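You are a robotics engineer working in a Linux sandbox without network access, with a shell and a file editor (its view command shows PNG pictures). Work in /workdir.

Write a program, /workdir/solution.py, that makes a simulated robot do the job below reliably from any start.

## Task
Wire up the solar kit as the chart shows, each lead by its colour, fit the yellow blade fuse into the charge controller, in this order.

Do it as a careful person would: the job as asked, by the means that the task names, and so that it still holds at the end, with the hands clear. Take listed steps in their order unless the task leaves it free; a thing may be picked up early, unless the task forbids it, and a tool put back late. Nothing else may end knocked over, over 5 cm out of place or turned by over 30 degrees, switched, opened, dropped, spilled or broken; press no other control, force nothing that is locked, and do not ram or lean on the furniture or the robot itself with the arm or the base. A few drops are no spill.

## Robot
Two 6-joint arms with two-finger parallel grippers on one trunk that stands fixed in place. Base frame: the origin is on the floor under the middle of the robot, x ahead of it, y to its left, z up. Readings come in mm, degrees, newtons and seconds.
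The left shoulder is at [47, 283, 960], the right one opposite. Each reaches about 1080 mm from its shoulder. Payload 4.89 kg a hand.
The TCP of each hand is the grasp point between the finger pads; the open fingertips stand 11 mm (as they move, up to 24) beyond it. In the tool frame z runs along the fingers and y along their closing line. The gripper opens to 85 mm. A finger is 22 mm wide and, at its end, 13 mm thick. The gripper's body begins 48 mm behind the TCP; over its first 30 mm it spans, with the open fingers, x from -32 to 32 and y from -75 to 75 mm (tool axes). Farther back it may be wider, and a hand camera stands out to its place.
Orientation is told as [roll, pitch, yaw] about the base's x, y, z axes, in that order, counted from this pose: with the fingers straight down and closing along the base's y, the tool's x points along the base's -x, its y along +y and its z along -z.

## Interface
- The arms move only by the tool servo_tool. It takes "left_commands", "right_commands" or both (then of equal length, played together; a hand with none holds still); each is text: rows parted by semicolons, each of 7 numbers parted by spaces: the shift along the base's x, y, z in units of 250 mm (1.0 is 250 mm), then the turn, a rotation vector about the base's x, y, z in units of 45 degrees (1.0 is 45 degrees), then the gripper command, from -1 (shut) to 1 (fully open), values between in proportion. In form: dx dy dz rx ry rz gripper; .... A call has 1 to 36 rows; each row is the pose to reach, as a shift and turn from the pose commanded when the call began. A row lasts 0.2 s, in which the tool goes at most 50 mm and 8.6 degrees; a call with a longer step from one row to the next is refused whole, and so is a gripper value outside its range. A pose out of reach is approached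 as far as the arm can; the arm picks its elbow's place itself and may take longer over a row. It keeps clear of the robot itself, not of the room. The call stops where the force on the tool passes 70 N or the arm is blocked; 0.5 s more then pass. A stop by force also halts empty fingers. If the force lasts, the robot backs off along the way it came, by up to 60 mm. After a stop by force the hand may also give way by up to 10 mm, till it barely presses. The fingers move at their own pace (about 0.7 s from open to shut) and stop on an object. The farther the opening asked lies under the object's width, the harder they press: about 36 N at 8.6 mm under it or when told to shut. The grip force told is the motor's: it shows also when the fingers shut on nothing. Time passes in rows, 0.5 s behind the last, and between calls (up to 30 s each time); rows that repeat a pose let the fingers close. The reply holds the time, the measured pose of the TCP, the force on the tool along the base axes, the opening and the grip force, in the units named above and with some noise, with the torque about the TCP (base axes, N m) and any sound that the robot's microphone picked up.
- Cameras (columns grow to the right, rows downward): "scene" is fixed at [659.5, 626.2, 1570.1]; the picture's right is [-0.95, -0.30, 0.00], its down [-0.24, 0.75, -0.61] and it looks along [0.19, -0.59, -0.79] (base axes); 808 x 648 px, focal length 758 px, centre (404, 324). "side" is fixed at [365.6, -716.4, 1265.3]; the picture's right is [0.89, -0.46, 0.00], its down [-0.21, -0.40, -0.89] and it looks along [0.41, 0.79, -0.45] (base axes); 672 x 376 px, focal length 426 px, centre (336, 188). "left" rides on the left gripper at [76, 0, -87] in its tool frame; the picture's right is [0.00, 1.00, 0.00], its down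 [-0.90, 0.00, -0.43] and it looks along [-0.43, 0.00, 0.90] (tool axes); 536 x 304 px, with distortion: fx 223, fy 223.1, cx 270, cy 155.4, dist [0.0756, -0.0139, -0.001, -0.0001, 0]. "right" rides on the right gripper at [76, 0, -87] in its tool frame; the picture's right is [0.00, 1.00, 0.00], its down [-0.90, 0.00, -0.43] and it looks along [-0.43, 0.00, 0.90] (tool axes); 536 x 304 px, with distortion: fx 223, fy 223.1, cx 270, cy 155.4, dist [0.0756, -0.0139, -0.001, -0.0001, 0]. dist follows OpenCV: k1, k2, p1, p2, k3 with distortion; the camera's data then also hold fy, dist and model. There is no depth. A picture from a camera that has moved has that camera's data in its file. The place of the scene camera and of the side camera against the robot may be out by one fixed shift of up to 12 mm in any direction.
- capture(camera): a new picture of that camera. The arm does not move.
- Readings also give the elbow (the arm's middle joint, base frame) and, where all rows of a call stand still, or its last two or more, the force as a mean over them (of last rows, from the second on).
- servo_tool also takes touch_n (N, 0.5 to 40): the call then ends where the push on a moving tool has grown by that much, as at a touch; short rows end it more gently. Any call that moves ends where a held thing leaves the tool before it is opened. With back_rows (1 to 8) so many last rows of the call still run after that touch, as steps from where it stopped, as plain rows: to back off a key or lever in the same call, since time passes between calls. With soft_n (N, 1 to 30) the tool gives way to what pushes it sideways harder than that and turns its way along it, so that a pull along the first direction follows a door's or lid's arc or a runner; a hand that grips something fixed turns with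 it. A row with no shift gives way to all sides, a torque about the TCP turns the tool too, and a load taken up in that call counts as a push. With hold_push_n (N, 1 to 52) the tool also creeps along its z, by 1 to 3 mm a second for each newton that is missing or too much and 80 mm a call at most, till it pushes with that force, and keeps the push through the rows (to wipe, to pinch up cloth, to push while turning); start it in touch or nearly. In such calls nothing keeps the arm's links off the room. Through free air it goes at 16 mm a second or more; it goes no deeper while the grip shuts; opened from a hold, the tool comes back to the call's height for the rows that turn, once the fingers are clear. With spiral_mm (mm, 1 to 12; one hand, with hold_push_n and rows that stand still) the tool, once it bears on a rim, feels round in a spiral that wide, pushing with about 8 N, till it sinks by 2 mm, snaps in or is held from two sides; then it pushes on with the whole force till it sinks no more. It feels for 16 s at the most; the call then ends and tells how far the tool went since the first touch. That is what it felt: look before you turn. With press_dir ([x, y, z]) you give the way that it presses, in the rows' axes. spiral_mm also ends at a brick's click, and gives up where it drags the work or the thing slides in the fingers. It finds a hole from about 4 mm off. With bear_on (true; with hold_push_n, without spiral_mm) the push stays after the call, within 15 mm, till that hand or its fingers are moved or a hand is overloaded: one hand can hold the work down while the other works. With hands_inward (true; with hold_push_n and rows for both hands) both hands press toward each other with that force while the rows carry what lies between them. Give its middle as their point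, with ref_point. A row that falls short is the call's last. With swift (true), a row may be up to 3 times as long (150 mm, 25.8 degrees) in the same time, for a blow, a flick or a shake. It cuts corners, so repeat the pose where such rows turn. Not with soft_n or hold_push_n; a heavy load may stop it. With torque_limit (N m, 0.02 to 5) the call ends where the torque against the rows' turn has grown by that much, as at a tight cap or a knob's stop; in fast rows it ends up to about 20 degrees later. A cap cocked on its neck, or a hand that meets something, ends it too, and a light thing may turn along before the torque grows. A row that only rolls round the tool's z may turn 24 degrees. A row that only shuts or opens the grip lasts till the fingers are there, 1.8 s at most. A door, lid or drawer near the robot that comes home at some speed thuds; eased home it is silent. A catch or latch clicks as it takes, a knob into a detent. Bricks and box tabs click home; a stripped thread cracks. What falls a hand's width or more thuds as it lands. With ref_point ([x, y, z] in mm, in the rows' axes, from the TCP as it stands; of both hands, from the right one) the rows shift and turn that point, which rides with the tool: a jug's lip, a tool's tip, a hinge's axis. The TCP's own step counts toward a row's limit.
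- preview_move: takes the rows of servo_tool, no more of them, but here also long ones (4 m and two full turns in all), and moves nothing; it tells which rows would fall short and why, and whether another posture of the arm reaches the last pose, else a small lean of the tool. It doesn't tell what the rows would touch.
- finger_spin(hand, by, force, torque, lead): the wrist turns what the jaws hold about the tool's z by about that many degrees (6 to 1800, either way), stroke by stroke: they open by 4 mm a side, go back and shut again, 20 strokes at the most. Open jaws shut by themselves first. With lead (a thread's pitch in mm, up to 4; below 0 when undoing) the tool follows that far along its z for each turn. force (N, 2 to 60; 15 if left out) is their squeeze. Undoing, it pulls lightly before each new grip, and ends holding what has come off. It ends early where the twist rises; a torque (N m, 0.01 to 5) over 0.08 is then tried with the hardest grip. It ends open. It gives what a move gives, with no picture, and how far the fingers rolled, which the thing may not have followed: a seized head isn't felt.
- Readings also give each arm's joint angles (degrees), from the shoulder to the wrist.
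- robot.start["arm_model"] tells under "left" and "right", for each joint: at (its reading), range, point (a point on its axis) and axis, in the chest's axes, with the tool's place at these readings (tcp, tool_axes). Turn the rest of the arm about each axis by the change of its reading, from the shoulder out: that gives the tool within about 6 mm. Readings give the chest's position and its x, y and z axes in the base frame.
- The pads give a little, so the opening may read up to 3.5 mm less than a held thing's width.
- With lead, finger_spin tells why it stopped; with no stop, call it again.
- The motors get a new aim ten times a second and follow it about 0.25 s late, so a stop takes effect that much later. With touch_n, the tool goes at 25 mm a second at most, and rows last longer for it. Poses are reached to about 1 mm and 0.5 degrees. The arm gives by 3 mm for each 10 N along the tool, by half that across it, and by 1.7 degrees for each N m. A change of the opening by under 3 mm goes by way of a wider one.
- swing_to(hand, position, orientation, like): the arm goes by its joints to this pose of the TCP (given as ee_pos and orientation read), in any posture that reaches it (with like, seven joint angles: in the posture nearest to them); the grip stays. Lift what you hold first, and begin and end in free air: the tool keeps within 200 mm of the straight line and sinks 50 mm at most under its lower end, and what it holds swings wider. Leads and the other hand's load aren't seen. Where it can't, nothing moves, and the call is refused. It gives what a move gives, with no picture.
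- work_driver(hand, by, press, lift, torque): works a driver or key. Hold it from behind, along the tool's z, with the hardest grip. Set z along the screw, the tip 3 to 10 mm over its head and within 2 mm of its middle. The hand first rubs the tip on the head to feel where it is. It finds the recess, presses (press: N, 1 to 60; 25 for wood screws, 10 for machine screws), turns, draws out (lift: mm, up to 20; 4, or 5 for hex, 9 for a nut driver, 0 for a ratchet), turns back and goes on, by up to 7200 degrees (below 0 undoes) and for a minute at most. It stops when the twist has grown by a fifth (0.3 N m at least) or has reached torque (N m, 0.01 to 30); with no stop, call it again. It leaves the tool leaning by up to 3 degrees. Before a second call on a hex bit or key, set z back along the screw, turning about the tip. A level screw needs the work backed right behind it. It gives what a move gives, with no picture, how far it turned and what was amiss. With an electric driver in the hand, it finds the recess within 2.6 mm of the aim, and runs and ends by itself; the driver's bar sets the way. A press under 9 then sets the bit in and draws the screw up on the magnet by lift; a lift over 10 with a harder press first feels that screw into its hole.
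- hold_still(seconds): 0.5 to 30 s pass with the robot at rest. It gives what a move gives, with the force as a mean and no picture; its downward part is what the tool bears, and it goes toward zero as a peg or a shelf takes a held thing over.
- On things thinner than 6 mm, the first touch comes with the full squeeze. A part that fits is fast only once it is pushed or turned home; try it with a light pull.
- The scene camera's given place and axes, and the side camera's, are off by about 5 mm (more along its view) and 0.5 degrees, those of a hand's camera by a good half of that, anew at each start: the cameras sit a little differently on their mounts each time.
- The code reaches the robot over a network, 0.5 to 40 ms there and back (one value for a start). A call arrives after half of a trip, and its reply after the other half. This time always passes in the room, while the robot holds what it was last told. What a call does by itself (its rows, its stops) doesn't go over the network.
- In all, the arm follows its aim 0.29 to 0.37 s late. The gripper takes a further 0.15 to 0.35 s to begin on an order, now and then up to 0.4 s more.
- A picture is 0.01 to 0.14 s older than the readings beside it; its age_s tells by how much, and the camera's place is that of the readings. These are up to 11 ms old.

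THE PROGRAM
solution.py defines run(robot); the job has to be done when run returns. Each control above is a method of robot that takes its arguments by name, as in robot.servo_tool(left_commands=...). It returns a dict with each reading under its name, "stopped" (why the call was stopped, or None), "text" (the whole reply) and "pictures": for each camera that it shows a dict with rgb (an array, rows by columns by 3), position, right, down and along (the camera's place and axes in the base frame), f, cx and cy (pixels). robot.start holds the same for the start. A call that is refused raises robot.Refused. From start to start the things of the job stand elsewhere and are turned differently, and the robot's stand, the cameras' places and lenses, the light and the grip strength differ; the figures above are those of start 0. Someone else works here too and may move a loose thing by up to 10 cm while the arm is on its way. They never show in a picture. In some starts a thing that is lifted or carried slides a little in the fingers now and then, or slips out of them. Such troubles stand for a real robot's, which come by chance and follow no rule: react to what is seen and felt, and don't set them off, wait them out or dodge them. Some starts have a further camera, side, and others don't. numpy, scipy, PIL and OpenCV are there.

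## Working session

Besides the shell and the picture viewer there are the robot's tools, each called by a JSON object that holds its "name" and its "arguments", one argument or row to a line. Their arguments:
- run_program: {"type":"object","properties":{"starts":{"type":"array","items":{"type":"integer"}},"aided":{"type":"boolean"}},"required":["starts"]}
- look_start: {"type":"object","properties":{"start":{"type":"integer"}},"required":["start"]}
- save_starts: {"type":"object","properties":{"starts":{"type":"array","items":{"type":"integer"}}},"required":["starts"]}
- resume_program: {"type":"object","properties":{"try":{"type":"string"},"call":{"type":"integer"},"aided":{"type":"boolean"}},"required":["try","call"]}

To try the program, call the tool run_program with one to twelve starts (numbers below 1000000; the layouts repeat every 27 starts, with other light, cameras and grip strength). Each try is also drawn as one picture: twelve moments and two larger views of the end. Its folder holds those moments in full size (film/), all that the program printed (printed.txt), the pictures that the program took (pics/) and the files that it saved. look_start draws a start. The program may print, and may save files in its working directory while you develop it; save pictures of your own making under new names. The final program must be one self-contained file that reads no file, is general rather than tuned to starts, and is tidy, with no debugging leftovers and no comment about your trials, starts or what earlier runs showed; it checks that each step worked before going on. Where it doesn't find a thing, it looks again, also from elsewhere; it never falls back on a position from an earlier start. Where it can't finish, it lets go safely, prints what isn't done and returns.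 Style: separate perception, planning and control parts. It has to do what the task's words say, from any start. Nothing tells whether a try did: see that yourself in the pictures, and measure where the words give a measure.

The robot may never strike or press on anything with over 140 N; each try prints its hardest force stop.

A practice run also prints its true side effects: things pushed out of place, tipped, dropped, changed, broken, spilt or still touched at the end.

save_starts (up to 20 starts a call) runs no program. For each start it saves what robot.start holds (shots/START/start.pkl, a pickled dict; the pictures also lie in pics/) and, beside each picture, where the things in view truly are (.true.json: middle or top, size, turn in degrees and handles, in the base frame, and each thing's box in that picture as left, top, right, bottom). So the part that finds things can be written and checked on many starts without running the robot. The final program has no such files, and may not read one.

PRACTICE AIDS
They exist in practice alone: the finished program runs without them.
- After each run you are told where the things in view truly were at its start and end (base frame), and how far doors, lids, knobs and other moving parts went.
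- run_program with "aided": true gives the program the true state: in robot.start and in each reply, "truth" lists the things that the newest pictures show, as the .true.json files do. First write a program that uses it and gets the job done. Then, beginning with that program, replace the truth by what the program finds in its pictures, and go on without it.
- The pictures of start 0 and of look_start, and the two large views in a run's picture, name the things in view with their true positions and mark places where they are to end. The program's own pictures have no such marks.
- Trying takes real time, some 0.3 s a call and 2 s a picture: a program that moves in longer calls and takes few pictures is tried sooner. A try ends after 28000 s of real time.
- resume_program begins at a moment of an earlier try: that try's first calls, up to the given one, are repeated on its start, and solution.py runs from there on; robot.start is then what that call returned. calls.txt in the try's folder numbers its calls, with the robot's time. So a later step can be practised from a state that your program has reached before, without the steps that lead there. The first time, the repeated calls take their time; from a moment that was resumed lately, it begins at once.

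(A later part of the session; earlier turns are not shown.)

```bash
cd /workdir && cat src/44_plans.py src/42_grasps.py
```

```text
# --- What to do with a thing ----------------------------------------------------------

@dataclass
class Plan:
    """One step for a thing: "fit" it where it belongs, or "carry" or "slide" what is grasped to the place."""
    cost: float
    action: str
    grasp: Grasp
    place: Pose = None
    socket: tuple = None


def cheapest(*plans):
    return min(filter(None, plans), key=lambda plan: plan.cost, default=None)


class Planner:
    DETOUR = 13.0          # the cost of setting a thing down and taking it anew
    TUG = 24.0             # the cost of drawing a plug out by its lead
    RETRY = 14.0           # the cost of a grasp like one that has failed
    LIMIT = 80.0

    def __init__(self, space, kit):
        self.space, self.kit = space, kit
        self.failures = Counter()

    def plugging_pose(self, hand, held, socket):
        """The tool's pose with the held plug home in the socket, rolled as little as can be; else None."""
        seat = self.kit.seat(socket)
        for roll in (0, 12, -12, 24, -24):
            pose = Pose(seat.p, seat.R @ turn("x", roll)) @ held.inverse()
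            steps = (pose, pose.shifted(-25 * seat.R[:, 0]), backed_off(pose, 25), backed_off(pose))
            if all(self.space.gap(hand, step, PLUG_WIDTH + 12) >= 2.0 for step in steps):
                return pose
        return None

    def fitting_pose(self, hand, held):
        """The tool's pose with the held fuse home in its holder; None if the hand cannot get there."""
        for heading in (0, 180):
            pose = self.kit.fuse_seat(heading) @ held.inverse()
            if all(self.space.gap(hand, pose.shifted(up * UP), FUSE_WIDTH) > 0 for up in (12, 45)):
                return pose
        return None

    def for_plug(self, plug, clutter, socket):
        def pluggable(grasp):
            return self.plugging_pose(grasp.hand, grasp.held, socket) is not None

        def usable(place):
            return self._direct(replace(plug, pose=place), None, PLUGGING_STYLES[:2], pluggable) is not None

        anchors = [self.kit.sockets[other] for other, colour in self.kit.seated.items() if colour == plug.colour]
        places = [(cost, place) for cost, place in self._table_places(plug, clutter)
                  if all(np.linalg.norm(place.p - anchor) < LEAD_LENGTH - 60 for anchor in anchors)]
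        best = self._direct(plug, clutter, PLUGGING_STYLES, pluggable)
        best = cheapest(best, self._carrying(plug, clutter, places, usable, best))
        best = cheapest(best, self._tugging(plug, clutter, best))
        return best and replace(best, socket=socket)

    def for_fuse(self, fuse, clutter, fit):
        """Fit the fuse if that is asked and it lies well; else bring it onto the controller's top."""
        def fittable(grasp):
            return self.fitting_pose(grasp.hand, grasp.held) is not None

        def usable(place):
            on_table = place.p[2] < self.kit.table + 30
            return on_table or self._direct(replace(fuse, pose=place), None, FITTING_STYLES, fittable) is not None

        direct = self._direct(fuse, clutter, FITTING_STYLES, fittable) if fit else None
        places = [(0.02 * abs(heading) + 0.05 * x, self._on_controller(x, y, heading))
                  for x, y in ((30, 58), (30, -58), (45, 65), (45, -65)) for heading in (40, -40, 65, -65, 95, -95)]
        places += [(cost + self.DETOUR, place) for cost, place in self._table_places(fuse, clutter)]
        return cheapest(direct, self._carrying(fuse, clutter, places, usable, direct))

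    def for_rest(self, rest, clutter, home):
        """Slide the fuse rest back to where it was."""
        place = level_pose(home.p, rest.pose.heading + wrap(2 * (home.heading - rest.pose.heading)) / 2)
        for cost, grasp in self._grasps(rest, clutter, MOVING_STYLES["rest"], HANDS, self.LIMIT):
            if self._can_slide(grasp, place):
                return Plan(cost, "slide", grasp, place)
        return None

    def _grasps(self, thing, clutter, priced_styles, hands, limit):
        def more_cost(grasp):
            return grasp.crowding(clutter) + self.RETRY * self.failures[grasp.family] if clutter else 0.0

        return grasps_by_cost(self.space, thing, priced_styles, hands, more_cost, limit)

    def _direct(self, thing, clutter, priced_styles, serves):
        style = priced_styles[0][1]
        hands = [hand for hand in HANDS
                 if any(serves(Grasp(hand, thing, style._replace(tilt=style.tilt + more))) for more in (0, 10))]
        for cost, grasp in self._grasps(thing, clutter, priced_styles, hands, self.LIMIT):
            if serves(grasp):
                return Plan(cost, "fit", grasp)
        return None

    def _carrying(self, thing, clutter, places, usable, rival):
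        """The cheapest way to set the thing down at a usable place, if that is cheaper than the rival plan."""
        best, limit = None, rival.cost - self.DETOUR if rival else self.LIMIT
        places = sorted(places, key=lambda priced: priced[0])
        is_usable = functools.cache(lambda index: usable(places[index][1]))
        for cost, grasp in itertools.islice(self._grasps(thing, clutter, MOVING_STYLES[thing.kind], HANDS, limit), 30):
            for index, (more, place) in enumerate(places):
                total = cost + more - places[0][0]
                if total >= limit:
                    break
                if can_enter(self.space, grasp.hand, place @ grasp.held.inverse(), grasp.opening, 0.3) and is_usable(index):
                    best, limit = Plan(total + self.DETOUR, "carry", grasp, place), total
                    break
        return best

    def _tugging(self, plug, clutter, rival):
        """The cheapest way to draw the plug backward by its lead, if that is cheaper than the rival plan."""
        best, limit = None, (rival.cost if rival else self.LIMIT) - self.TUG
        shifts = [plug.pose.R @ vec(-back, aside, 0) for back in (45, 70, 95) for aside in (0, 30, -30)]
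        prices = [self._cramping(plug.pose.p + shift, clutter) + 0.04 * np.linalg.norm(shift) for shift in shifts]
        for index, stretch in list(enumerate(clutter.stretches))[1::2]:
            for cost, grasp in itertools.islice(self._grasps(stretch, clutter, MOVING_STYLES["lead"], HANDS, limit), 4):
                for price, shift in sorted(zip(prices, shifts), key=lambda priced: priced[0]):
                    total = cost + 0.4 * index + 0.5 * (price - min(prices))
                    if total < limit and self._can_slide(grasp, stretch.pose.shifted(shift)):
                        best, limit = Plan(total + self.TUG, "slide", grasp, stretch.pose.shifted(shift)), total
        return best

    def _can_slide(self, grasp, place):
        end = place @ grasp.thing.pose.inverse() @ grasp.pose
        return (can_enter(self.space, grasp.hand, end, grasp.opening)
                and self.space.clear(grasp.hand, [grasp.pose, end], grasp.width, 2.0, -1.0))

    def _cramping(self, point, clutter):
        """The cost of leaving a thing at this point of the table."""
        x = self.kit.frame.to_local(point)[0]
        return 0.4 * (max(0.0, 42 - clutter.at(clutter.room, point)) + max(0.0, x + 60)
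                      + 2 * max(0.0, self.kit.table_front + 45 - x))

    def _table_places(self, thing, clutter):
        """Roomy places on the table near the thing, with it turned toward the kit, as (cost, pose)."""
        frame = self.kit.frame
        now = frame.inverse() @ thing.pose
        places = []
        for x in np.arange(-75, self.kit.table_front + 55, -25):
            for y in now.p[1] + np.arange(-275, 276, 25):
                spot = vec(x, y, HALF_HEIGHT[thing.kind])
                cost = 0.03 * np.linalg.norm(spot - now.p) + self._cramping(frame.to_world(spot), clutter)
                for swing in {round(np.clip(-now.heading, -most, most)) for most in (20, 55, 100)}:
                    if np.linalg.norm(spot - now.p) > 30 or abs(swing) > 30:
                        heading = now.heading + swing
                        places.append((cost + 0.03 * abs(heading), frame @ level_pose(spot, heading)))
        return places

    def _on_controller(self, x, y, heading):
        return self.kit.frame @ level_pose((x, y, CASE_HEIGHT + HALF_HEIGHT["fuse"]), heading)

    def resting_place(self, thing, now, others):
        """Where to put a held thing down for a fresh grip: near where it is, clear of the kit and the others."""
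        local = self.kit.frame.to_local(now.p)
        if thing.kind == "fuse" and local[0] > -30:
            return self._on_controller(30, 58, 40)
        x = np.clip(local[0], self.kit.table_front + 60, -100)
        strands = [self.kit.frame.to_local(self.kit.sockets[socket])[1] for socket in self.kit.seated]

        def cost(spot):
            point = self.kit.frame.to_world(spot)
            return (0.1 * np.linalg.norm(spot - local) + sum(max(0.0, 75 - other.distance(point)) for other in others)
                    + sum(0.3 * max(0.0, 40 - abs(spot[1] - y)) for y in strands))

        spot = min((vec(x, local[1] + aside, HALF_HEIGHT[thing.kind]) for aside in range(-100, 101, 10)), key=cost)
        return level_pose(self.kit.frame.to_world(spot), now.heading)

    def dragging(self, thing):
        """(hand, tool pose with its shut fingertips on the thing, shift) to draw it out; else None."""
        top = thing.pose.p + HALF_HEIGHT[thing.kind] * UP
        shift = -max(self.kit.frame.to_local(top)[0] + 55, 40) * self.kit.frame.R[:, 0]
        best, best_gap = None, 1.5
        for hand, heading, tilt, roll in itertools.product(HANDS, range(-90, 91, 22), (0, 10, 20, 30), range(-30, 31, 10)):
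            axes = tool_axes(heading, tilt, roll)
            points = hand_points(0) @ axes.T
            pose = Pose(top - points[points[:, 2] < points[:, 2].min() + 1].mean(axis=0), axes)
            steps = [backed_off(pose, up) for up in (0, 30, 60, 90)] + [pose.shifted(share * shift) for share in (0.3, 0.6, 1)]
            gap = math.inf
            for step in steps:
                gap = min(gap, self.space.gap(hand, step, 0), 12.0) if gap > best_gap else gap
            if gap > best_gap:
                best, best_gap = (hand, pose, shift), gap
        return best


# --- Grasps ---------------------------------------------------------------------------

class Style(NamedTuple):
    """How the hand sits on a thing that lies flat."""
    spin: float      # the hand's heading less the thing's: a multiple of 90
    skew: float      # further spin, which the closing fingers pass on to the thing
    tilt: float
    roll: float
    along: float     # how far ahead of the thing's middle the fingertips are, in the hand's heading
    spare: float     # opening beyond the thing's width
    rise: float      # the fingertips' height over the surface

    @property
    def height(self):
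        """The height on the thing's side from which the pads bite."""
        return self.rise + (self.spare / 2 + 13) * abs(math.sin(math.radians(self.roll)))


def styles(highest, **options):
    """The combinations of the options, each given as {value: cost}, as (cost, style)."""
    choices = itertools.product(*(options[name].items() for name in Style._fields))
    priced = [(sum(cost for _, cost in choice), Style(*(value for value, _ in choice))) for choice in choices]
    return sorted((cost, style) for cost, style in priced
                  if style.height <= highest and not (style.roll and (abs(style.tilt) > 25 or abs(style.along) > 2)))


def end_on_styles(over, half_width):
    """Pinches on a thing's two ends, above what sticks out of them; they need no room at its sides."""
    priced = styles(99, spin={90: 6, 270: 6}, skew={0: 0}, tilt={25: 0, 15: 1, 38: 2}, roll={0: 0},
                    along={-1: 0, -4: 1, -7: 3}, spare={12: 0}, rise={0: 0})

    def rise(style):
        tilt = math.radians(style.tilt)
        return over - max(11 * math.cos(tilt) - style.along - half_width, 0) * math.tan(tilt)

    return [(cost, style._replace(rise=max(rise(style), 2.0))) for cost, style in priced]


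HIGHEST_BITE = {"plug": 7.0, "fuse": 5.0, "rest": 10.0, "lead": 5.0}
PLUGGING_STYLES = styles(5.5, spin={0: 0}, skew={0: 0, 12: 3, -12: 3, 24: 12, -24: 12}, tilt={25: 0, 15: 2, 35: 3, 5: 5},
                         roll={0: 0, 10: 8, -10: 8}, along={-2: 0, -7: 4, 2: 5}, spare={14: 0, 7: 4}, rise={1.5: 0, 4.6: 4})
FITTING_STYLES = styles(1.0, spin={180: 0}, skew={0: 0}, tilt={-55: 0, -48: 2}, roll={0: 0}, along={-4: 0},
                        spare={12: 0, 8: 3}, rise={0.8: 0})
MOVING_STYLES = {
    "plug": sorted(end_on_styles(11.0, 3.7) + styles(
        5.5, spin={0: 0, 180: 2}, skew={0: 0, 20: 5, -20: 5}, tilt={15: 0, 30: 2, 0: 1, -15: 2, -30: 4},
        roll={0: 0, 10: 5, -10: 5}, along={0: 0, -12: 4, 12: 4}, spare={14: 0, 7: 4}, rise={1.5: 0, 4.6: 4})),
    "fuse": sorted(end_on_styles(5.6, 11.0) + styles(
        4.6, spin={0: 0, 180: 0}, skew={0: 0}, tilt={15: 0, 30: 2, 0: 1, -15: 1, -30: 3},
        roll={0: 0, 8: 5, -8: 5}, along={0: 0, -8: 3, 8: 3}, spare={14: 0, 8: 3}, rise={1.2: 0, 4.5: 6})),
    "rest": styles(9, spin={0: 0, 90: 0, 180: 0, 270: 0}, skew={0: 0}, tilt={10: 0, 25: 1, -10: 1, -25: 3}, roll={0: 0},
                   along={0: 0, -14: 3, 14: 3}, spare={14: 0, 8: 3}, rise={6.5: 0}),
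    "lead": styles(1, spin={0: 0, 180: 0}, skew={0: 0, 20: 3, -20: 3}, tilt={0: 0, 15: 1, -15: 1, 30: 4, -30: 4},
                   roll={0: 0}, along={0: 0}, spare={14: 0, 8: 2}, rise={0.0: 0}),
}


def backed_off(pose, height=HOVER_HEIGHT):
    """The pose drawn back along the fingers till it is about that much higher."""
    return pose.shifted(-pose.R[:, 2] * height / max(-pose.R[2, 2], 0.8))


@dataclass
class Grasp:
    hand: str
    thing: Thing
    style: Style

    def __post_init__(self):
        self.width = self.thing.size[0 if self.style.spin % 180 else 1]
        self.opening = self.width + self.style.spare
        self.pose = self._tool_pose(self.style)

    @property
    def family(self):
        """Grasps of one family are alike enough to fail for the same reason."""
        return self.thing.kind, self.style.spin, *np.round(self.thing.pose.p[:2] / 25)

    def held(self):
        """The thing's pose in the tool frame, once the fingers have shut and squared it."""
        square = self.style._replace(skew=0, roll=0, rise=self.style.height)
        return self._tool_pose(square).inverse() @ self.thing.pose

    def _tool_pose(self, style):
        pose = self.thing.pose
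        axes = tool_axes(pose.heading + style.spin + style.skew, style.tilt, style.roll)
        pinch = pose.p + style.along * heading_vector(pose.heading + style.spin)
        drop = 11 * abs(axes[2, 0]) + (self.opening / 2 + 13) * abs(axes[2, 1])
        tip = vec(*pinch[:2], self.thing.underside + style.rise + drop)
        across = unit(axes[:, 1] * vec(1, 1, 0))
        tip += across * ((pinch + 3 * UP - tip) @ axes[:, 1]) / (across @ axes[:, 1])
        return Pose(tip - fingertip_reach(self.width) * axes[:, 2], axes)

    def crowding(self, clutter):
        """The cost of what lies where the fingertips land, and where they sweep as they shut."""
        def filled(layer, inner, outer, below):
            x, y, back = np.meshgrid(np.linspace(-11, 11, 8), np.linspace(inner, outer, 6), (0, 10))
            strip = np.column_stack([x.ravel(), y.ravel(), fingertip_reach(self.width) - back.ravel()])
            points = self.pose.to_world(np.vstack([strip, strip * vec(1, -1, 1)]))
            return min(1.0, 16 * (clutter.at(layer, points) * (points[:, 2] - self.thing.underside < below)).mean())

        side, inner, outer = self.width / 2, self.opening / 2, self.opening / 2 + 13.5
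        landing, sweep = (2, 6) if self.style.rise > 4 else (8, 22) if self.thing.kind != "lead" else (30, 30)
        return (45 * filled(clutter.raised, side, outer, 19) + landing * filled(clutter.flat, inner, outer, 9)
                + sweep * filled(clutter.flat, side, inner, 12))


def can_enter(space, hand, pose, opening, margin=2.0):
    """Whether the hand can come down along its fingers to this pose."""
    return all(space.gap(hand, backed_off(pose, share * HOVER_HEIGHT), opening, -1.0) >= margin
               for share in (0.0, 1.0, 0.25, 0.5, 0.75))


def grasps_by_cost(space, thing, priced_styles, hands, more_cost, limit):
    """The grasps that the hands can make, cheapest first, as (cost, grasp)."""
    hands = sorted(hands, key=lambda hand: abs(space.arms[hand].base[1] - thing.pose.p[1]))
    margin = 2.0 if thing.underside < space.frame.p[2] + 30 else 0.3
    waiting = []
    for number, (cost, style) in enumerate([*priced_styles, (limit, None)]):
        while waiting and waiting[0][0] <= min(cost, limit):
            total, _, grasp = heapq.heappop(waiting)
            yield total, grasp
        if cost >= limit:
            return
        for rank, hand in enumerate(hands):
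            grasp = Grasp(hand, thing, style)
            if can_enter(space, hand, grasp.pose, grasp.opening, margin):
                tight = max(0.0, 6 - space.gap(hand, grasp.pose, grasp.opening, -1.0))
                heapq.heappush(waiting, (cost + rank + tight + more_cost(grasp), (number, rank), grasp))
```

```bash
cd /workdir && cat src/50_arms.py src/52_skills.py src/36_close_up.py
```

```text
# ======================================================================================
# Control
# ======================================================================================

class Arms:
    """Moves the hands and keeps their latest readings and the poses last commanded."""

    MOST_ROWS = 36
    ROW_TURN = 8.0

    def __init__(self, robot, space):
        self.robot, self.space, self.reading = robot, space, robot.start
        self.aim = {hand: self.pose(hand) for hand in HANDS}
        self.width = {hand: 0.0 if self.reading[hand + "_grasp_force"] > 5 else self.opening(hand) for hand in HANDS}
        self.cameras = {}

    def pose(self, hand):
        return Pose(vec(*self.reading[hand + "_ee_pos"]),
                    turn("xyz", self.reading[hand + "_orientation"]) @ FINGERS_DOWN)

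    def opening(self, hand):
        return float(np.clip(self.reading[hand + "_opening"], 0.0, 85.0))

    def force(self, hand):
        return vec(*self.reading[hand + "_ft_force"])

    def heard_catch(self):
        return any(sound in str(self.reading.get("heard", "")) for sound in ("snap", "click"))

    def _call(self, rows, **options):
        """One servo call; rows holds a list of poses for each hand that moves. Returns why it stopped."""
        commands = {}
        for hand, poses in rows.items():
            aim, grip = self.aim[hand], np.clip(self.width[hand] / 42.5 - 1, -1, 1)
            numbers = [np.r_[(pose.p - aim.p) / 250, to_rotvec(pose.R @ aim.R.T) / 45, grip] for pose in poses]
            commands[hand + "_commands"] = "; ".join(" ".join(f"{n:.5f}" for n in row) for row in numbers)
        try:
            self.reading = self.robot.servo_tool(**commands, **options)
        except self.robot.Refused as refusal:
            raise Setback(f"a move was refused: {refusal}") from refusal
        for hand, poses in rows.items():
            strayed = np.linalg.norm(self.pose(hand).p - poses[-1].p) > 25
            gave_way = self.reading["stopped"] or "hold_push_n" in options
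            self.aim[hand] = self.pose(hand) if gave_way or strayed else poses[-1]
        return self.reading["stopped"]

    def _rows(self, hand, waypoints, pace):
        """Poses one row apart along the waypoints, with a gentle start and end; pace is mm a row."""
        poses = self.space.path(hand, [self.aim[hand], *waypoints], pace / 12)
        efforts = [max(np.linalg.norm(b.p - a.p) / pace, np.linalg.norm(to_rotvec(b.R @ a.R.T)) / self.ROW_TURN)
                   for a, b in itertools.pairwise(poses)]
        done = np.cumsum([0.0] + efforts)
        for count in itertools.count(1):
            steps = np.minimum(0.3 * np.minimum(np.arange(1, count + 1), np.arange(count, 0, -1)), 0.9)
            if steps.sum() >= done[-1]:
                marks = np.cumsum(steps)[:-1] * done[-1] / steps.sum()
                return [poses[index] for index in np.searchsorted(done, marks)] + [poses[-1]]

    def follow(self, routes, pace=48.0, rest=2, **options):
        """Take each hand along its waypoints, then rest for some rows. Returns why it stopped early."""
        rows = {hand: self._rows(hand, waypoints, pace) for hand, waypoints in routes.items()}
        count = max(map(len, rows.values())) + rest
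        rows = {hand: poses + poses[-1:] * (count - len(poses)) for hand, poses in rows.items()}
        for first in range(0, count, self.MOST_ROWS):
            stopped = self._call({hand: poses[first:first + self.MOST_ROWS] for hand, poses in rows.items()}, **options)
            if stopped:
                return stopped
        return None

    def move(self, hand, *waypoints, **options):
        stopped = self.follow({hand: waypoints}, **options)
        if stopped:
            raise Setback(f"the {hand} hand was stopped: {stopped}")

    def travel(self, goals, load=(), arch=0.0, **options):
        """Take each hand to its goal by a route that keeps clear of the kit."""
        for hand in goals:
            if self.space.gap(hand, self.aim[hand], self.opening(hand), 0.6 * HOVER_HEIGHT) < 0.3:
                self.follow({hand: [backed_off(self.aim[hand])]}, pace=20.0, rest=0)
        routes = {hand: self.space.route(hand, self.aim[hand], goal, max(self.opening(hand), self.width[hand]), load, arch)
                  for hand, goal in goals.items()}
        if None in routes.values():
            raise Setback("there is no clear way for the hand")
        stopped = self.follow(routes, **options)
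        if stopped:
            raise Setback(f"a hand was stopped on its way: {stopped}")

    def work_at(self, hand, goal, **options):
        """Take the hand to the goal, with the other hand parked out of its way."""
        other = HANDS[1 - HANDS.index(hand)]
        parking = self.space.parking(other)
        goals = {hand: goal}
        if np.linalg.norm(self.aim[other].p - parking.p) > 30:
            side = math.copysign(1.0, parking.p[1])
            goals[other] = parking
            if side * self.aim[other].p[1] - max(side * goal.p[1], side * self.aim[hand].p[1]) < 330:
                self.travel({other: goals.pop(other)}, rest=0)
        self.travel(goals, **options)

    def view(self, hand, target, distance, heading=0.0, tilt=0.0, roll=0.0):
        """Look at the target with this hand, or the nearer one. Returns a list of one view, or none."""
        nearest = sorted(HANDS, key=lambda h: abs(self.space.arms[h].base[1] - target[1])
                         + 0.1 * np.linalg.norm(self.aim[h].p - target))
        for hand in [hand] if hand else nearest:
            goal = self.space.viewpoint(hand, target, distance, heading, tilt, roll, self.width[hand])
            if goal is not None:
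                self.work_at(hand, goal, rest=4)
                return [self.look(hand)]
        return []

    def settle(self, hand, goal):
        """Wait till the hand has come to rest, and take out what error is left."""
        self.move(hand, goal, pace=20.0, rest=3)
        self.aim[hand] = self.pose(hand)
        if np.linalg.norm(self.aim[hand].p - goal.p) > 0.5:
            self.move(hand, goal, pace=20.0)

    def probe(self, hand, goal, touch, pace=4.0):
        """Go slowly toward the goal. True if the hand touched something on the way."""
        return bool(self.follow({hand: [goal]}, pace=pace, rest=1, touch_n=touch))

    def press(self, hand, poses, direction, force, **options):
        """Go through the poses, one a row, while pushing with that force."""
        self._call({hand: poses}, hold_push_n=force, press_dir=list(map(float, direction)), **options)

    def hold(self, hand, rows=3):
        self._call({hand: [self.aim[hand]] * rows})

    def grip(self, hand, width):
        self.width[hand] = width
        self.hold(hand)

    def look(self, hand):
        picture = self.robot.capture(camera=hand)["pictures"][hand]
        if hand not in self.cameras:
            self.cameras[hand] = Camera(picture)
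        return View(self.cameras[hand], picture, self.pose(hand), self.opening(hand))


class Skills:
    """What one hand does with one thing. Each skill checks itself and raises Setback if it failed."""

    def __init__(self, arms, planner):
        self.arms, self.planner, self.kit = arms, planner, planner.kit
        self.grasp = None      # of the thing now in a hand
        self.held = None       # its pose in the tool frame

    @property
    def load(self):
        return (self.held.to_world(self.grasp.thing.extent),)

    def close_in(self, grasp, neighbours):
        """Hover over the thing and look again; returns the grasp made to fit what is seen."""
        arms, hand, thing = self.arms, grasp.hand, grasp.thing
        arms.width[hand] = grasp.opening
        arms.work_at(hand, backed_off(grasp.pose), rest=3)
        if thing.kind == "lead":
            return grasp
        fresh = refit(thing, arms.look(hand), self.kit, neighbours)
        trace("refit", fresh.pose.p - thing.pose.p, "m%.2f t%.2f" % (fresh.match, fresh.trust))  #DEV
        if fresh.trust > 0.3 and fresh.match < 0.33:
            raise Moved(f"the {thing.name} is no longer where it was")
        return Grasp(hand, fresh, grasp.style)

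    def pinch(self, grasp):
        """Come down over the thing by touch, and shut the fingers on it."""
        arms, hand, thing = self.arms, grasp.hand, grasp.thing
        by_touch = thing.kind == "lead" or 5 < thing.underside - self.kit.table < CASE_HEIGHT - 5
        arms.settle(hand, backed_off(grasp.pose, 20.0))
        if arms.probe(hand, backed_off(grasp.pose, -4.0 * by_touch), 3.0):
            short = arms.pose(hand).p[2] - grasp.pose.p[2]
            trace("touch short %.1f" % short)  #DEV
            if short > max(HIGHEST_BITE[thing.kind] - grasp.style.height, 1.5):
                arms.move(hand, backed_off(grasp.pose))
                raise Setback(f"the fingers met something above the {thing.name}")
            arms.move(hand, arms.aim[hand].shifted(0.6 * UP))
        self.held = grasp.held.shifted((grasp.pose.p - arms.pose(hand).p) @ grasp.pose.R * vec(1, 0, 1))
        arms.grip(hand, 0.0)
        self.grasp = grasp
        opening = arms.opening(hand)
        # A wide grip may have caught another lead as well, so it is only a second choice.
        if not self.holding() or opening > grasp.width + 2.0 and not self.planner.failures[grasp.family]:
            self.let_go()
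            raise Setback(f"the fingers shut to {opening:.1f} mm on the {thing.name}")

    def lift(self):
        hand = self.grasp.hand
        self.arms.move(hand, backed_off(self.arms.aim[hand]), pace=25.0, rest=0)
        self.check_grip()

    def holding(self):
        """Whether the opening fits the thing; a plug may also be held across its corners."""
        widest = self.grasp.width * math.sqrt(2) if self.grasp.thing.kind == "plug" else self.grasp.width
        return max(self.grasp.width - 3.5, 1.0) < self.arms.opening(self.grasp.hand) < widest + 2.0

    def check_grip(self):
        if not self.holding():
            raise Setback(f"the {self.grasp.thing.name} slipped out of the fingers")

    def carry(self, goal, rest=2):
        """Take the held thing to the goal; a plug goes in an arch, so that its lead clears the table."""
        hand, options = self.grasp.hand, {}
        if self.grasp.thing.kind == "plug":
            options = {"arch": min(0.35 * np.linalg.norm(goal.p - self.arms.aim[hand].p), 130.0), "touch_n": 6.0}
        self.arms.travel({hand: goal}, self.load, pace=32.0, rest=rest, **options)
        self.check_grip()

    def let_go(self):
        hand, opening = self.grasp.hand, self.grasp.opening
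        self.grasp = None
        self.arms.grip(hand, opening)
        self.arms.move(hand, backed_off(self.arms.aim[hand]), pace=25.0, rest=0)

    def set_down(self, place):
        """Lower the held thing at the place till it touches, and let go."""
        arms, hand = self.arms, self.grasp.hand
        pose = place @ self.held.inverse()
        self.carry(backed_off(pose), rest=0)
        arms.move(hand, pose.shifted(20 * UP), pace=20.0)
        if arms.probe(hand, pose.shifted(-1.0 * UP), 2.5):
            arms.move(hand, arms.aim[hand].shifted(0.7 * UP), rest=0)
        self.let_go()

    def slide(self, place):
        """Draw the held thing along the table to the place, and let go."""
        arms, hand = self.arms, self.grasp.hand
        start = arms.aim[hand].shifted(2 * UP)
        arms.follow({hand: [start, place @ self.grasp.thing.pose.inverse() @ start]}, pace=5.0, touch_n=6.0)
        self.let_go()

    def plug_in(self, socket):
        arms, hand, inward = self.arms, self.grasp.hand, self.kit.frame.R[:, 0]
        home = self.planner.plugging_pose(hand, self.held, socket)
        if home is None:
            raise Setback(f"the {self.grasp.thing.name} sits too badly in the fingers")
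        ready = home.shifted(-19 * inward)
        self.carry(home.shifted(45 * UP - 45 * inward), rest=0)
        arms.move(hand, ready.shifted(8 * UP - 6 * inward), ready, pace=20.0, rest=0)
        if not self._insert(home, ready, self.kit.sockets[socket], 15.0, (-12, -24, 12)):
            arms.move(hand, home.shifted(45 * UP - 60 * inward), pace=15.0)
            raise Setback(f"the {self.grasp.thing.name} would not go into its socket")
        self.kit.seated[socket] = self.grasp.thing.colour
        self.let_go()

    def fit_fuse(self):
        arms, hand = self.arms, self.grasp.hand
        home = self.planner.fitting_pose(hand, self.held)
        if home is None:
            raise Setback("the fuse sits too badly in the fingers")
        self.carry(home.shifted(45 * UP), rest=0)
        ready = home.shifted((BLADE_LENGTH + 9) * UP)
        if not self._insert(home, ready, self.kit.frame.to_world(HOLDER_TOP), 25.0, (9, -9)):
            arms.move(hand, home.shifted(45 * UP), pace=15.0)
            raise Setback("the fuse would not go into its holder")
        self.let_go()

    def _insert(self, home, ready, mouth, force, rocks):
        """Push the held thing in; feel for the opening if it meets the rim. True once it is heard to catch."""
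        arms, hand, direction = self.arms, self.grasp.hand, unit(home.p - ready.p)
        for search, rim_depth in ((4.0, -6.5), (9.0, math.inf)):
            arms.settle(hand, ready)
            self.check_grip()
            trace_hold(self, home)  #DEV
            arms.probe(hand, home.shifted(0.6 * force * direction), force, pace=2.5)
            trace("push to", (arms.pose(hand).p - home.p), arms.reading.get("heard"))  #DEV
            if not arms.heard_catch() and (arms.pose(hand).p - home.p) @ direction < rim_depth:
                arms.press(hand, [arms.aim[hand]] * 5, direction, 1.2 * force, spiral_mm=search)
                trace("spiral to", (arms.pose(hand).p - home.p), arms.reading.get("heard"))  #DEV
            if arms.heard_catch() or self._rock(mouth, direction, force, rocks):
                return True
            arms.look(hand)  #DEV
            self.check_grip()
            arms.move(hand, arms.aim[hand].shifted(((ready.p - arms.aim[hand].p) @ direction) * direction), pace=6.0, rest=0)
        return False

    def _rock(self, mouth, direction, force, angles):
        """A thing that sits aslant in the fingers binds. Rock it about the mouth till it is heard to catch."""
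        arms, hand, now = self.arms, self.grasp.hand, 0.0
        for goal in (*angles, 0.0):
            start, steps = arms.aim[hand], np.arange(3.0, abs(goal - now) + 1, 3.0) * np.sign(goal - now)
            poses = list(itertools.takewhile(
                lambda pose: arms.space.gap(hand, pose.shifted(-4 * direction), self.grasp.width, 18.0) > 0.5,
                (start.turned(step * start.R[:, 1], mouth) for step in steps)))
            if poses:
                now += steps[len(poses) - 1]
                arms.press(hand, poses, direction, force)
                trace("rock to", now, arms.pose(hand).p - mouth, arms.reading.get("heard"))  #DEV
                if arms.heard_catch():
                    return True
        return False

    def drag(self, hand, pose, shift):
        """Press the shut fingertips lightly on a thing and draw it along the table."""
        arms = self.arms
        arms.width[hand] = 0.0
        arms.work_at(hand, backed_off(pose, 90.0))
        if arms.probe(hand, backed_off(pose, 8.0), 5.0, pace=5.0):
            arms.move(hand, backed_off(pose, 90.0), pace=20.0)
            raise Setback("the hand met something on its way down")
        if arms.probe(hand, pose.shifted(-4 * UP), 2.0, pace=2.0):
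            arms.follow({hand: [arms.aim[hand].shifted(shift)]}, pace=6.0, hold_push_n=3.0, press_dir=[0, 0, -1])
        arms.move(hand, backed_off(arms.aim[hand], 90.0), pace=25.0)


# --- Close looks at one thing ---------------------------------------------------------

def refit(thing, view, kit, neighbours):
    """The thing as a second view shows it. The two views together tell if it lies on top of something."""
    patches = [Patch(each, kit, thing.colour, thing.pose.p) for each in (thing.view, view)]
    for patch in patches:
        patch.leave_out([other for other in neighbours if other.colour == thing.colour])

    def placed(values):
        return replace(thing, pose=level_pose(thing.pose.p + values[:3], thing.pose.heading + values[3]))

    def cost(values):
        return sum(patch.misfit(placed(values)) for patch in patches) + 6.0 * abs(values[2])

    lifted = np.r_[on_level(thing.view.pose.p, thing.pose.p, thing.pose.p[2] + 18) - thing.pose.p, 0]
    values, _ = min((descend(cost, start, vec(2, 2, 3, 6)) for start in (np.zeros(4), lifted)), key=lambda fit: fit[1])
    fresh = placed(values) if values[2] > 11 else thing
    seen = patches[1].judged(fresh)
    return replace(fresh, match=seen.match, trust=seen.trust)


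def socket_filled(view, kit, socket, colour):
    """Whether the view shows a plug of this colour in the socket; None if it does not tell."""
    plug = Thing("plug", colour, kit.seat(socket))
    patch = Patch(view, replace(kit, seated={}), colour, plug.pose.p)
    body = patch.outline([plug.pose.to_world(rod(-22.0, 12.0, 4.0))])
    seen = body * (1 - view.sample(np.maximum(view.fingers, view.other_leads(colour)), patch.sheet.points, 1.0))
    share = (seen * patch.own).sum() / max(seen.sum(), 1e-6)
    if colour == "white" and find_hole(view, kit.frame, kit.sockets[socket], (2, 2)) is not None:
        return False    # the white cases look like a white plug, but the open socket does not
    return None if seen.sum() < 0.35 * body.sum() or 0.2 < share < 0.6 else share >= 0.6


def lead_masks(view, kit, sheet):
    """For each colour, where on the sheet a lead of it is in plain sight."""
    open_view = ~view.fingers & np.isinf(view.depth_to(kit.frame, grown(kit.device_boxes(), 1.5)))
    masks = {colour: (view.sample(view.layers[colour] * open_view, sheet.points) > 0.45) & kit.on_table(sheet.points, 2.0)
             for colour in (*COLOURS, "wood")}
    return {colour: cv2.morphologyEx(mask.astype(np.uint8), cv2.MORPH_OPEN, np.ones((2, 2), np.uint8))
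            for colour, mask in masks.items()}


class Clutter:
    """A map of what lies around a thing: flat where a lead lies, raised where something stands higher."""

    def __init__(self, thing, kit, neighbours):
        self.thing, view = thing, thing.view
        centre = vec(*thing.pose.p[:2], thing.underside + 4.0)
        self.sheet = sheet = Sheet(centre, kit.frame.R[:, 0], kit.frame.R[:, 1], (440, 640), 1.0)
        masks = lead_masks(view, kit, sheet)
        self.stretches = self._follow_lead(masks) if thing.kind == "plug" else []

        def outline(hulls):
            return (sheet.outline(view.pose.p, hulls, 1) > 0.5).astype(np.uint8)

        body = outline(thing.hulls[:1])
        own = outline(thing.hulls + [thing.pose.to_world(hull) for hull in METAL_PARTS[thing.kind]]
                      + [stretch.hulls[0] for stretch in self.stretches])
        others = np.max([mask for colour, mask in masks.items() if colour != thing.colour], axis=0)
        others *= 1 - cv2.dilate(outline([thing.pose.to_world(hull) for hull in METAL_PARTS[thing.kind]]), disc(5))
        flat = np.maximum(others, masks[thing.colour] * (1 - cv2.dilate(own, disc(5))))
        self.flat = cv2.morphologyEx(flat, cv2.MORPH_OPEN, np.ones((2, 2), np.uint8))
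        covering = self.flat * cv2.erode(body, disc(7))
        self.raised = np.max([cv2.morphologyEx(self.flat, cv2.MORPH_OPEN, disc(11)),
                              outline([other.hulls[0] for other in neighbours]),
                              self.flat * cv2.dilate(covering, disc(41)) * (covering.sum() > 6)], axis=0)
        unknown = view.sample(~view.fingers, sheet.points) < 0.5
        self.room = np.minimum(cv2.distanceTransform(1 - self.flat, cv2.DIST_L2, 5), np.where(unknown, 22, 60))

    def at(self, layer, points):
        cells = np.round(self.sheet.cells(points)).astype(int)
        return layer[np.clip(cells[..., 1], 0, layer.shape[0] - 1), np.clip(cells[..., 0], 0, layer.shape[1] - 1)]

    def _follow_lead(self, masks):
        """Stretches of the plug's own lead, 8 mm apart, from its tail as far as the lead can be told."""
        plug = self.thing
        ridge = cv2.GaussianBlur(masks[plug.colour].astype(np.float32), (0, 0), 1.5)
        covered = np.max([masks[colour] for colour in COLOURS if colour != plug.colour], axis=0)
        evidence = np.maximum(ridge, 0.35 * cv2.dilate(covered, disc(3)))
        point, heading, stretches = plug.pose.to_world((-24, 0, 0)), plug.pose.heading, []
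        point = on_level(plug.view.pose.p, point, self.sheet.centre[2])
        for _ in range(16):
            def support(bend):
                line = point - np.outer(np.arange(3, 17, 2), heading_vector(heading + bend))
                return self.at(evidence, line).mean() - 0.002 * abs(bend)

            bend = max(range(-40, 41, 4), key=support)
            if support(bend) < 0.3:
                break
            heading += bend
            point = point - 8 * heading_vector(heading)
            stretches.append(Thing("lead", plug.colour, level_pose(vec(*point[:2], plug.underside + 2.0), heading)))
        return stretches
```

```bash
cd /workdir && cat src/30_view.py src/34_find_things.py
```

```text
# ======================================================================================
# Perception
# ======================================================================================

def ramp(x, low, high):
    return np.clip((x - low) / (high - low), 0.0, 1.0)


def disc(diameter):
    return cv2.getStructuringElement(cv2.MORPH_ELLIPSE, (int(diameter) | 1,) * 2)


def first_hit(origin, rays, boxes):
    """Distance along each ray to the nearest of the boxes; infinite where it misses them all."""
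    inverse = (1.0 / np.where(np.abs(rays) < 1e-6, 1e-6, rays)).astype(np.float32)
    nearest = np.full(rays.shape[:-1], np.inf, np.float32)
    for low, high in (boxes - origin).astype(np.float32):
        a, b = low * inverse, high * inverse
        near, far = np.minimum(a, b), np.maximum(a, b)
        enter = np.maximum(np.maximum(near[..., 0], near[..., 1]), near[..., 2])
        leave = np.minimum(np.minimum(far[..., 0], far[..., 1]), far[..., 2])
        nearest = np.where((enter <= leave) & (leave > 0), np.minimum(nearest, enter), nearest)
    return nearest


def on_level(eye, point, height):
    """Where the line of sight through the point meets a level plane."""
    return eye + (point - eye) * (height - eye[2]) / (point[2] - eye[2])


def grown(boxes, margin):
    return boxes + np.array([[-margin], [margin]])


class Camera:
    """A hand camera: its lens, how it really sits on its mount, and how the table looks to it."""

    def __init__(self, picture):
        self.focal = vec(picture["f"], picture.get("fy", picture["f"]))
        self.centre = vec(picture["cx"], picture["cy"])
        self.dist = np.array(picture.get("dist", np.zeros(5)), float)
        self.mount = Pose(np.zeros(3), np.eye(3))
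        self.table_tint = None
        height, width = picture["rgb"].shape[:2]
        pixels = np.dstack(np.meshgrid(np.arange(width), np.arange(height))).reshape(-1, 1, 2)
        flat = cv2.undistortPoints((pixels - self.centre) / self.focal, np.eye(3), self.dist)
        self.rays = unit(np.dstack([flat.reshape(height, width, 2), np.ones((height, width))]))

    def project(self, points):
        """Pixels of points given in the camera's frame; far outside the picture if out of sight."""
        depth = np.maximum(points[..., 2], 1e-3)
        x, y = points[..., 0] / depth, points[..., 1] / depth
        r2 = x * x + y * y
        k1, k2, p1, p2, k3 = self.dist
        gain = 1 + r2 * (k1 + r2 * (k2 + r2 * k3))
        bent = np.stack([x * gain + 2 * p1 * x * y + p2 * (r2 + 2 * x * x),
                         y * gain + p1 * (r2 + 2 * y * y) + 2 * p2 * x * y], -1)
        return np.where(r2[..., None] < 2.5, bent * self.focal + self.centre, -1e4)


class View:
    """One picture with its colour layers. Tints are log colour ratios, less those of the table."""

    def __init__(self, camera, picture, tool, opening):
        self.camera, self.tool = camera, tool
        axes = np.column_stack([picture["right"], picture["down"], picture["along"]])
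        self.told = Pose(np.array(picture["position"], float), Rotation.from_matrix(axes).as_matrix())
        self.rays = camera.rays @ self.pose.R.T
        self.fingers = np.isfinite(first_hit(tool.to_local(self.pose.p), self.rays @ tool.R,
                                             grown(finger_boxes(opening), 1.0)))
        logs = np.log(picture["rgb"].astype(np.float32) + 6.0)
        self.bright = logs[..., 1]
        tint = cv2.GaussianBlur(np.dstack([logs[..., 0] - self.bright, logs[..., 2] - self.bright]), (0, 0), 0.7)
        if camera.table_tint is None:
            camera.table_tint = self._commonest_warm_tint(tint)
        tint -= camera.table_tint
        self.warm, self.cool = tint[..., 0], tint[..., 1]
        self.bare = (np.abs(self.warm) < 0.04) & (np.abs(self.cool) < 0.08) & ~self.fingers & (self.bright > 3.9)
        self.light = self.bright - self._table_brightness()
        self.layers = self._colour_layers()
        self._depths = {}

    @property
    def pose(self):
        return self.told @ self.camera.mount

    def _commonest_warm_tint(self, tint):
        """The table is the largest bright, warm-coloured surface in sight."""
        values = tint[~self.fingers & (self.bright > 4.2) & (tint[..., 0] - tint[..., 1] > 0.25)]
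        middle = np.median(values, axis=0)
        for radius in (0.15, 0.08, 0.05):
            middle = np.median(values[np.linalg.norm(values - middle, axis=1) < radius], axis=0)
        return middle

    def _table_brightness(self):
        """How bright the bare table is around each pixel, shadows included."""
        weight = self.bare.astype(np.float32)
        overall = float(np.median(self.bright[self.bare])) if self.bare.any() else 4.9
        total = cv2.blur(self.bright * weight, (41, 41)) + 0.01 * overall
        return total / (cv2.blur(weight, (41, 41)) + 0.01)

    def _colour_layers(self):
        """For each colour, how far each pixel belongs to it (0 to 1)."""
        warm, cool, light = self.warm, self.cool, self.light
        red = ramp(warm + 0.5 * np.minimum(cool, 0), 0.22, 0.5)
        blue = ramp(np.minimum(cool, 0.6 * cool - 0.7 * warm), 0.27, 0.47)
        yellow = ramp(-cool + 0.4 * np.minimum(light, 0), 0.25, 0.5) * ramp(warm, -0.25, -0.12) * (1 - red)
        vivid = cv2.dilate(np.maximum(red, blue), disc(5))
        grey = ramp(0.9 * cool - 0.45 * warm, 0.06, 0.15) * (1 - vivid)
        wood = ramp(0.55 * warm - 0.85 * cool, 0.05, 0.11) * ramp(warm, 0.02, 0.05)
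        wood *= 1 - cv2.dilate(np.maximum(red, yellow), disc(5))
        return {"red": red, "blue": blue, "yellow": yellow, "grey": grey, "wood": wood,
                "white": grey * ramp(light, -0.45, -0.15),
                "green": ramp(-warm - np.maximum(cool, 0), 0.15, 0.35),
                "black": ramp(-light, 0.55, 0.85) * (np.abs(warm) < 0.25)}

    def other_leads(self, colour):
        """How far each pixel belongs to a lead of another colour, blurred fringes included."""
        others = cv2.dilate(np.max([self.layers[other] for other in COLOURS if other != colour], axis=0), disc(3))
        return others * (1 - self.layers[colour])

    def project(self, points):
        return self.camera.project(self.pose.to_local(points))

    def sample(self, image, points, outside=0.0):
        pixels = self.project(points).astype(np.float32)
        return cv2.remap(np.asarray(image, np.float32), pixels[..., 0], pixels[..., 1], cv2.INTER_LINEAR,
                         borderMode=cv2.BORDER_CONSTANT, borderValue=outside)

    def ray(self, pixel):
        return self.rays[int(round(pixel[1])), int(round(pixel[0]))]

    def depth_to(self, frame, boxes):
        """For each pixel, the distance to the nearest of the boxes, which are given in frame."""
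        key = (frame.p.tobytes(), boxes.tobytes())
        if key not in self._depths:
            self._depths[key] = first_hit(frame.to_local(self.pose.p), self.rays @ frame.R, boxes)
        return self._depths[key]


class Sheet:
    """A rectangular grid of points on a plane, onto which a view can be laid."""

    def __init__(self, centre, across, down, size, pitch):
        self.centre, self.across, self.down, self.pitch = np.asarray(centre, float), across, down, pitch
        self.normal = np.cross(across, down)
        self.shape = (int(size[1] / pitch) | 1, int(size[0] / pitch) | 1)
        self.middle = (vec(*self.shape[::-1]) - 1) / 2
        self.points = self.at(np.dstack(np.meshgrid(np.arange(self.shape[1]), np.arange(self.shape[0]))))

    @classmethod
    def facing(cls, eye, centre, size, pitch):
        along = unit(centre - eye)
        across = unit(np.cross(along, vec(0.31, 0.95, 0.05) if abs(along[2]) > 0.6 else UP))
        return cls(centre, across, np.cross(along, across), (size, size), pitch)

    def at(self, cells):
        offsets = (np.asarray(cells, float) - self.middle) * self.pitch
        return self.centre + offsets[..., :1] * self.across + offsets[..., 1:] * self.down

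    def cells(self, points):
        offsets = points - self.centre
        return np.stack([offsets @ self.across, offsets @ self.down], -1) / self.pitch + self.middle

    def cells_seen(self, eye, points):
        """The cells in line with the points, as seen from the eye."""
        normal, rays = self.normal, points - eye
        return self.cells(eye + rays * ((self.centre - eye) @ normal / (rays @ normal))[:, None])

    def outline(self, eye, hulls, fine=3):
        """The share of each cell that convex bodies cover, as seen from the eye."""
        canvas = np.zeros((self.shape[0] * fine, self.shape[1] * fine), np.uint8)
        for hull in hulls:
            corners = np.round(((self.cells_seen(eye, hull) + 0.5) * fine - 0.5) * 16).astype(np.int32)
            cv2.fillConvexPoly(canvas, cv2.convexHull(corners), 255, cv2.LINE_8, 4)
        return cv2.resize(canvas, self.shape[::-1], interpolation=cv2.INTER_AREA).astype(np.float32) / 255


# --- The loose things -----------------------------------------------------------------

@dataclass
class Thing:
    """A loose thing as seen. match is the overlap of its modelled outline with its colour (0 to 1)."""
    kind: str
    colour: str
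    pose: Pose
    match: float = 1.0
    trust: float = 1.0      # grows as the view is nearer, steeper and less obstructed
    view: View = None

    @property
    def name(self):
        return "fuse rest" if self.kind == "rest" else f"{self.colour} {self.kind}"

    @property
    def hulls(self):
        return [self.pose.to_world(hull) for hull in SHAPES[self.kind]]

    @property
    def size(self):
        return np.ptp(SHAPES[self.kind][0], axis=0)

    @property
    def extent(self):
        """Points of the thing's outline in its own frame, with what sticks out of it."""
        return np.vstack([box_corners(-self.size / 2, self.size / 2), *METAL_PARTS[self.kind]])

    @property
    def underside(self):
        return self.pose.p[2] - HALF_HEIGHT[self.kind]

    @property
    def merit(self):
        return (self.match - 0.6) * min(self.trust, 1.0)

    def distance(self, point):
        return float(np.linalg.norm((self.pose.p - point)[:2]))


def hidden_pixels(view, kit, colour, distance):
    """Pixels that tell nothing of a thing of this colour that lies at this distance."""
    hidden = view.fingers | (view.depth_to(kit.frame, grown(kit.plug_boxes(), 2.0)) < distance)
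    devices = view.depth_to(kit.frame, grown(kit.device_boxes(), 2.0))
    if colour in ("red", "yellow"):
        return hidden | (devices < distance - 12)
    return hidden | np.isfinite(devices)


def descend(cost, start, steps):
    """A local minimum of cost near start; steps are the sizes of the first moves."""
    simplex = np.vstack([start, start + np.diag(steps)])
    result = minimize(cost, start, method="Nelder-Mead",
                      options={"initial_simplex": simplex, "xatol": 0.15, "fatol": 0.5, "maxfev": 50 * len(start)})
    return result.x, result.fun


class Patch:
    """The surroundings of a point in one view, to which outlines of things of one colour are fitted."""

    def __init__(self, view, kit, colour, centre):
        self.view, self.colour, self.eye = view, colour, view.pose.p
        distance = float(np.linalg.norm(centre - self.eye))
        self.sheet = Sheet.facing(self.eye, centre, 120, max(0.8, distance / 240))
        self.own = self.sample(view.layers[colour])
        self.known = 1 - view.sample(hidden_pixels(view, kit, colour, distance), self.sheet.points, 1.0)
        self.weight = self.known * (1 - 0.9 * self.sample(view.other_leads(colour)))
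        self.no_metal = cv2.blur(np.maximum(self.sample(view.bare), self.own * self.known * (colour != "white")), (3, 3))
        self.leave_out([])

    def sample(self, image):
        return self.view.sample(image, self.sheet.points)

    def outline(self, hulls):
        return self.sheet.outline(self.eye, hulls)

    def leave_out(self, neighbours):
        """From now on, the colour that these things explain counts for nothing."""
        self.taken = self.outline([hull for thing in neighbours for hull in thing.hulls])
        self.costs = self.weight * (1 - 2 * self.own) * (1 - self.taken) + 0.1 * self.taken

    def misfit(self, thing):
        """Falls as the outline covers more of the colour and less of anything else; in mm squared."""
        misfit = float((self.costs * self.outline(thing.hulls)).sum()) * self.sheet.pitch ** 2
        if thing.kind == "plug":
            barrel = self.sheet.cells_seen(self.eye, thing.pose.to_world([(x, 0, 1) for x in (18, 20, 22)]))
            misfit += 70 * ndimage.map_coordinates(self.no_metal, barrel.T[::-1], order=1).mean()
        return misfit

    def settle(self, thing):
        """(the thing moved and turned on its surface to where it fits best, its misfit)"""
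        def placed(values):
            return replace(thing, pose=level_pose((*values[:2], thing.pose.p[2]), values[2]))

        values, misfit = descend(lambda v: self.misfit(placed(v)), vec(*thing.pose.p[:2], thing.pose.heading),
                                 vec(2, 2, 8))
        return placed(values), misfit

    def search(self, kind, surface, near=None):
        """(the thing of this kind that fits best around the patch's middle or near a point, its misfit)"""
        height = surface + HALF_HEIGHT[kind]
        middle = on_level(self.eye, self.sheet.centre, height)
        around, reach = (middle, 28) if near is None else (near, 10)
        far = np.linalg.norm(self.sheet.points - self.sheet.at(self.sheet.cells_seen(self.eye, around[None])), axis=2) > reach
        starts = []
        for heading in range(0, 360 if kind == "plug" else 180, 15):
            thing = Thing(kind, self.colour, level_pose(middle, heading), view=self.view)
            scores = cv2.filter2D(self.costs, -1, self.outline(thing.hulls), borderType=cv2.BORDER_CONSTANT)
            cell = np.unravel_index(np.where(far, np.inf, scores).argmin(), scores.shape)
            starts.append(replace(thing, pose=level_pose(on_level(self.eye, self.sheet.points[cell], height), heading)))
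        starts.sort(key=self.misfit)
        rival = next(other for other in starts if abs(wrap(other.pose.heading - starts[0].pose.heading)) > 40)
        return min(self.settle(starts[0]), self.settle(rival), key=lambda fit: fit[1])

    def judged(self, thing):
        """The thing with its match and its trust."""
        outline = self.outline(thing.hulls)
        bulky = cv2.morphologyEx(self.own, cv2.MORPH_OPEN, disc(7 / self.sheet.pitch))
        ring = cv2.dilate(outline, disc(9 / self.sheet.pitch)) * (1 - outline) * self.weight * (1 - self.taken)
        seen = (outline * self.weight).sum()
        match = (outline * self.weight * self.own).sum() / max(seen + (ring * bulky).sum(), 1e-6)
        sight = thing.pose.p - self.eye
        trust = (seen / max(outline.sum(), 1e-6)) ** 2 * -unit(sight)[2] * 300 / np.linalg.norm(sight)
        return replace(thing, match=float(match), trust=float(trust))

    def blade_evidence(self, fuse):
        """How clearly two stripes stand out from their surroundings on the side of the fuse that its x points to."""
        view = self.view
        strip = Sheet(fuse.pose.to_world((16, 0, 0)), fuse.pose.R[:, 1], fuse.pose.R[:, 0], (32, 8), 0.5)
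        hidden = np.maximum(strip.outline(self.eye, fuse.hulls), view.sample(view.fingers, strip.points, 1.0))
        hidden = np.maximum(hidden, view.sample(view.other_leads("white"), strip.points))
        weight = 1 - cv2.dilate(hidden, disc(3))
        image = np.dstack([view.sample(channel, strip.points) for channel in (view.bright, view.warm, view.cool)])
        profile = (image * weight[..., None]).sum(axis=0) / (weight.sum(axis=0)[:, None] + 1e-3)
        steps = np.abs(profile[4:] - profile[:-4]).sum(axis=1) * np.minimum(weight[:, 4:], weight[:, :-4]).mean(axis=0)
        return min(half.mean() for half in np.array_split(np.minimum(steps, 0.2), 2))

    def explain(self, kinds, surface):
        """Fit things of these kinds in turn, each to the colour left over; returns (things, their total misfit)."""
        things, total = [], 0.0
        for kind in kinds:
            self.leave_out(things)
            thing, misfit = self.search(kind, surface)
            if misfit > -0.35 * thing.size[0] * thing.size[1]:
                break
            things.append(thing)
            total += misfit
        for index, thing in enumerate(things):
            self.leave_out(things[:index] + things[index + 1:])
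            if len(things) > 1:
                thing = min(self.settle(thing), self.search(thing.kind, surface, thing.pose.p), key=lambda fit: fit[1])[0]
            if thing.kind == "fuse":
                flipped = replace(thing, pose=level_pose(thing.pose.p, thing.pose.heading + 180))
                thing = max(thing, flipped, key=self.blade_evidence)
            things[index] = self.judged(thing)
        return things, total


def find_things(view, kit, colour, centre, size, fuse_too=False):
    """The things of this colour on the table, within a rectangle along and across the kit's x."""
    sheet = Sheet(vec(*centre[:2], kit.table + 7.0), kit.frame.R[:, 0], kit.frame.R[:, 1], size, 1.25)
    sight = sheet.points - view.pose.p
    distance = np.linalg.norm(sight, axis=2)
    devices = view.depth_to(kit.frame, grown(kit.device_boxes(), 2.0))
    searched = (distance < 560) & (-sight[..., 2] > 0.42 * distance)
    searched &= view.sample(np.minimum(devices, 1e4), sheet.points) > distance - 12
    searched &= cv2.blur(view.sample(view.bare, sheet.points), (49, 49)) > 0.08
    searched &= kit.on_table(sheet.points, -4.0)
    known = ~hidden_pixels(view, kit, colour, 0.0) & np.isinf(view.depth_to(kit.frame, grown(kit.plug_boxes(), 3.0)))
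    mask = ((view.sample(view.layers[colour] * known, sheet.points) > 0.5) & searched).astype(np.uint8)
    covered = view.sample(view.other_leads(colour), sheet.points) > 0.3
    mask |= cv2.morphologyEx(mask, cv2.MORPH_CLOSE, disc(11)) & (covered | (colour == "wood"))
    readings = [("rest",)] if colour == "wood" else [("plug", "plug"), ("fuse", "plug")][:1 + fuse_too]
    bulk = cv2.GaussianBlur(cv2.distanceTransform(mask, cv2.DIST_L2, 5) * sheet.pitch, (0, 0), 3.0)
    things = []
    for _ in range(6):
        cell = np.unravel_index(bulk.argmax(), bulk.shape)
        if bulk[cell] < (9.0 if colour == "wood" else 2.5):
            break
        patch = Patch(view, kit, colour, sheet.points[cell])
        found = min((patch.explain(kinds, kit.table) for kinds in readings), key=lambda reading: reading[1])[0]
        things += [thing for thing in found if thing.match > 0.7]
        for point in [sheet.points[cell]] + [thing.pose.p for thing in found if thing.distance(sheet.points[cell]) < 24]:
            cv2.circle(bulk, np.round(sheet.cells(point)).astype(int), 45 if colour == "wood" else 13, 0, -1)
    return distinct(things)


def find_on_controller(view, kit):
    """The fuse, in a list, if it lies on the controller's top."""
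    sheet = Sheet(kit.frame.to_world((60, 0, CASE_HEIGHT + 7)), kit.frame.R[:, 0], kit.frame.R[:, 1], (120, 220), 1.25)
    bulk = cv2.blur(view.sample(view.layers["yellow"] * ~view.fingers, sheet.points), (13, 13))
    cell = np.unravel_index(bulk.argmax(), bulk.shape)
    if bulk[cell] < 0.6:
        return []
    found = Patch(view, kit, "yellow", sheet.points[cell]).explain(("fuse",), kit.table + CASE_HEIGHT)[0]
    return [fuse for fuse in found if fuse.match > 0.66]


def distinct(things):
    """Of sightings of one and the same thing, keep the best."""
    kept = []
    for thing in sorted(things, key=lambda thing: -thing.merit):
        if all(other.colour != thing.colour or other.distance(thing.pose.p) > 12 for other in kept):
            kept.append(thing)
    return kept
```

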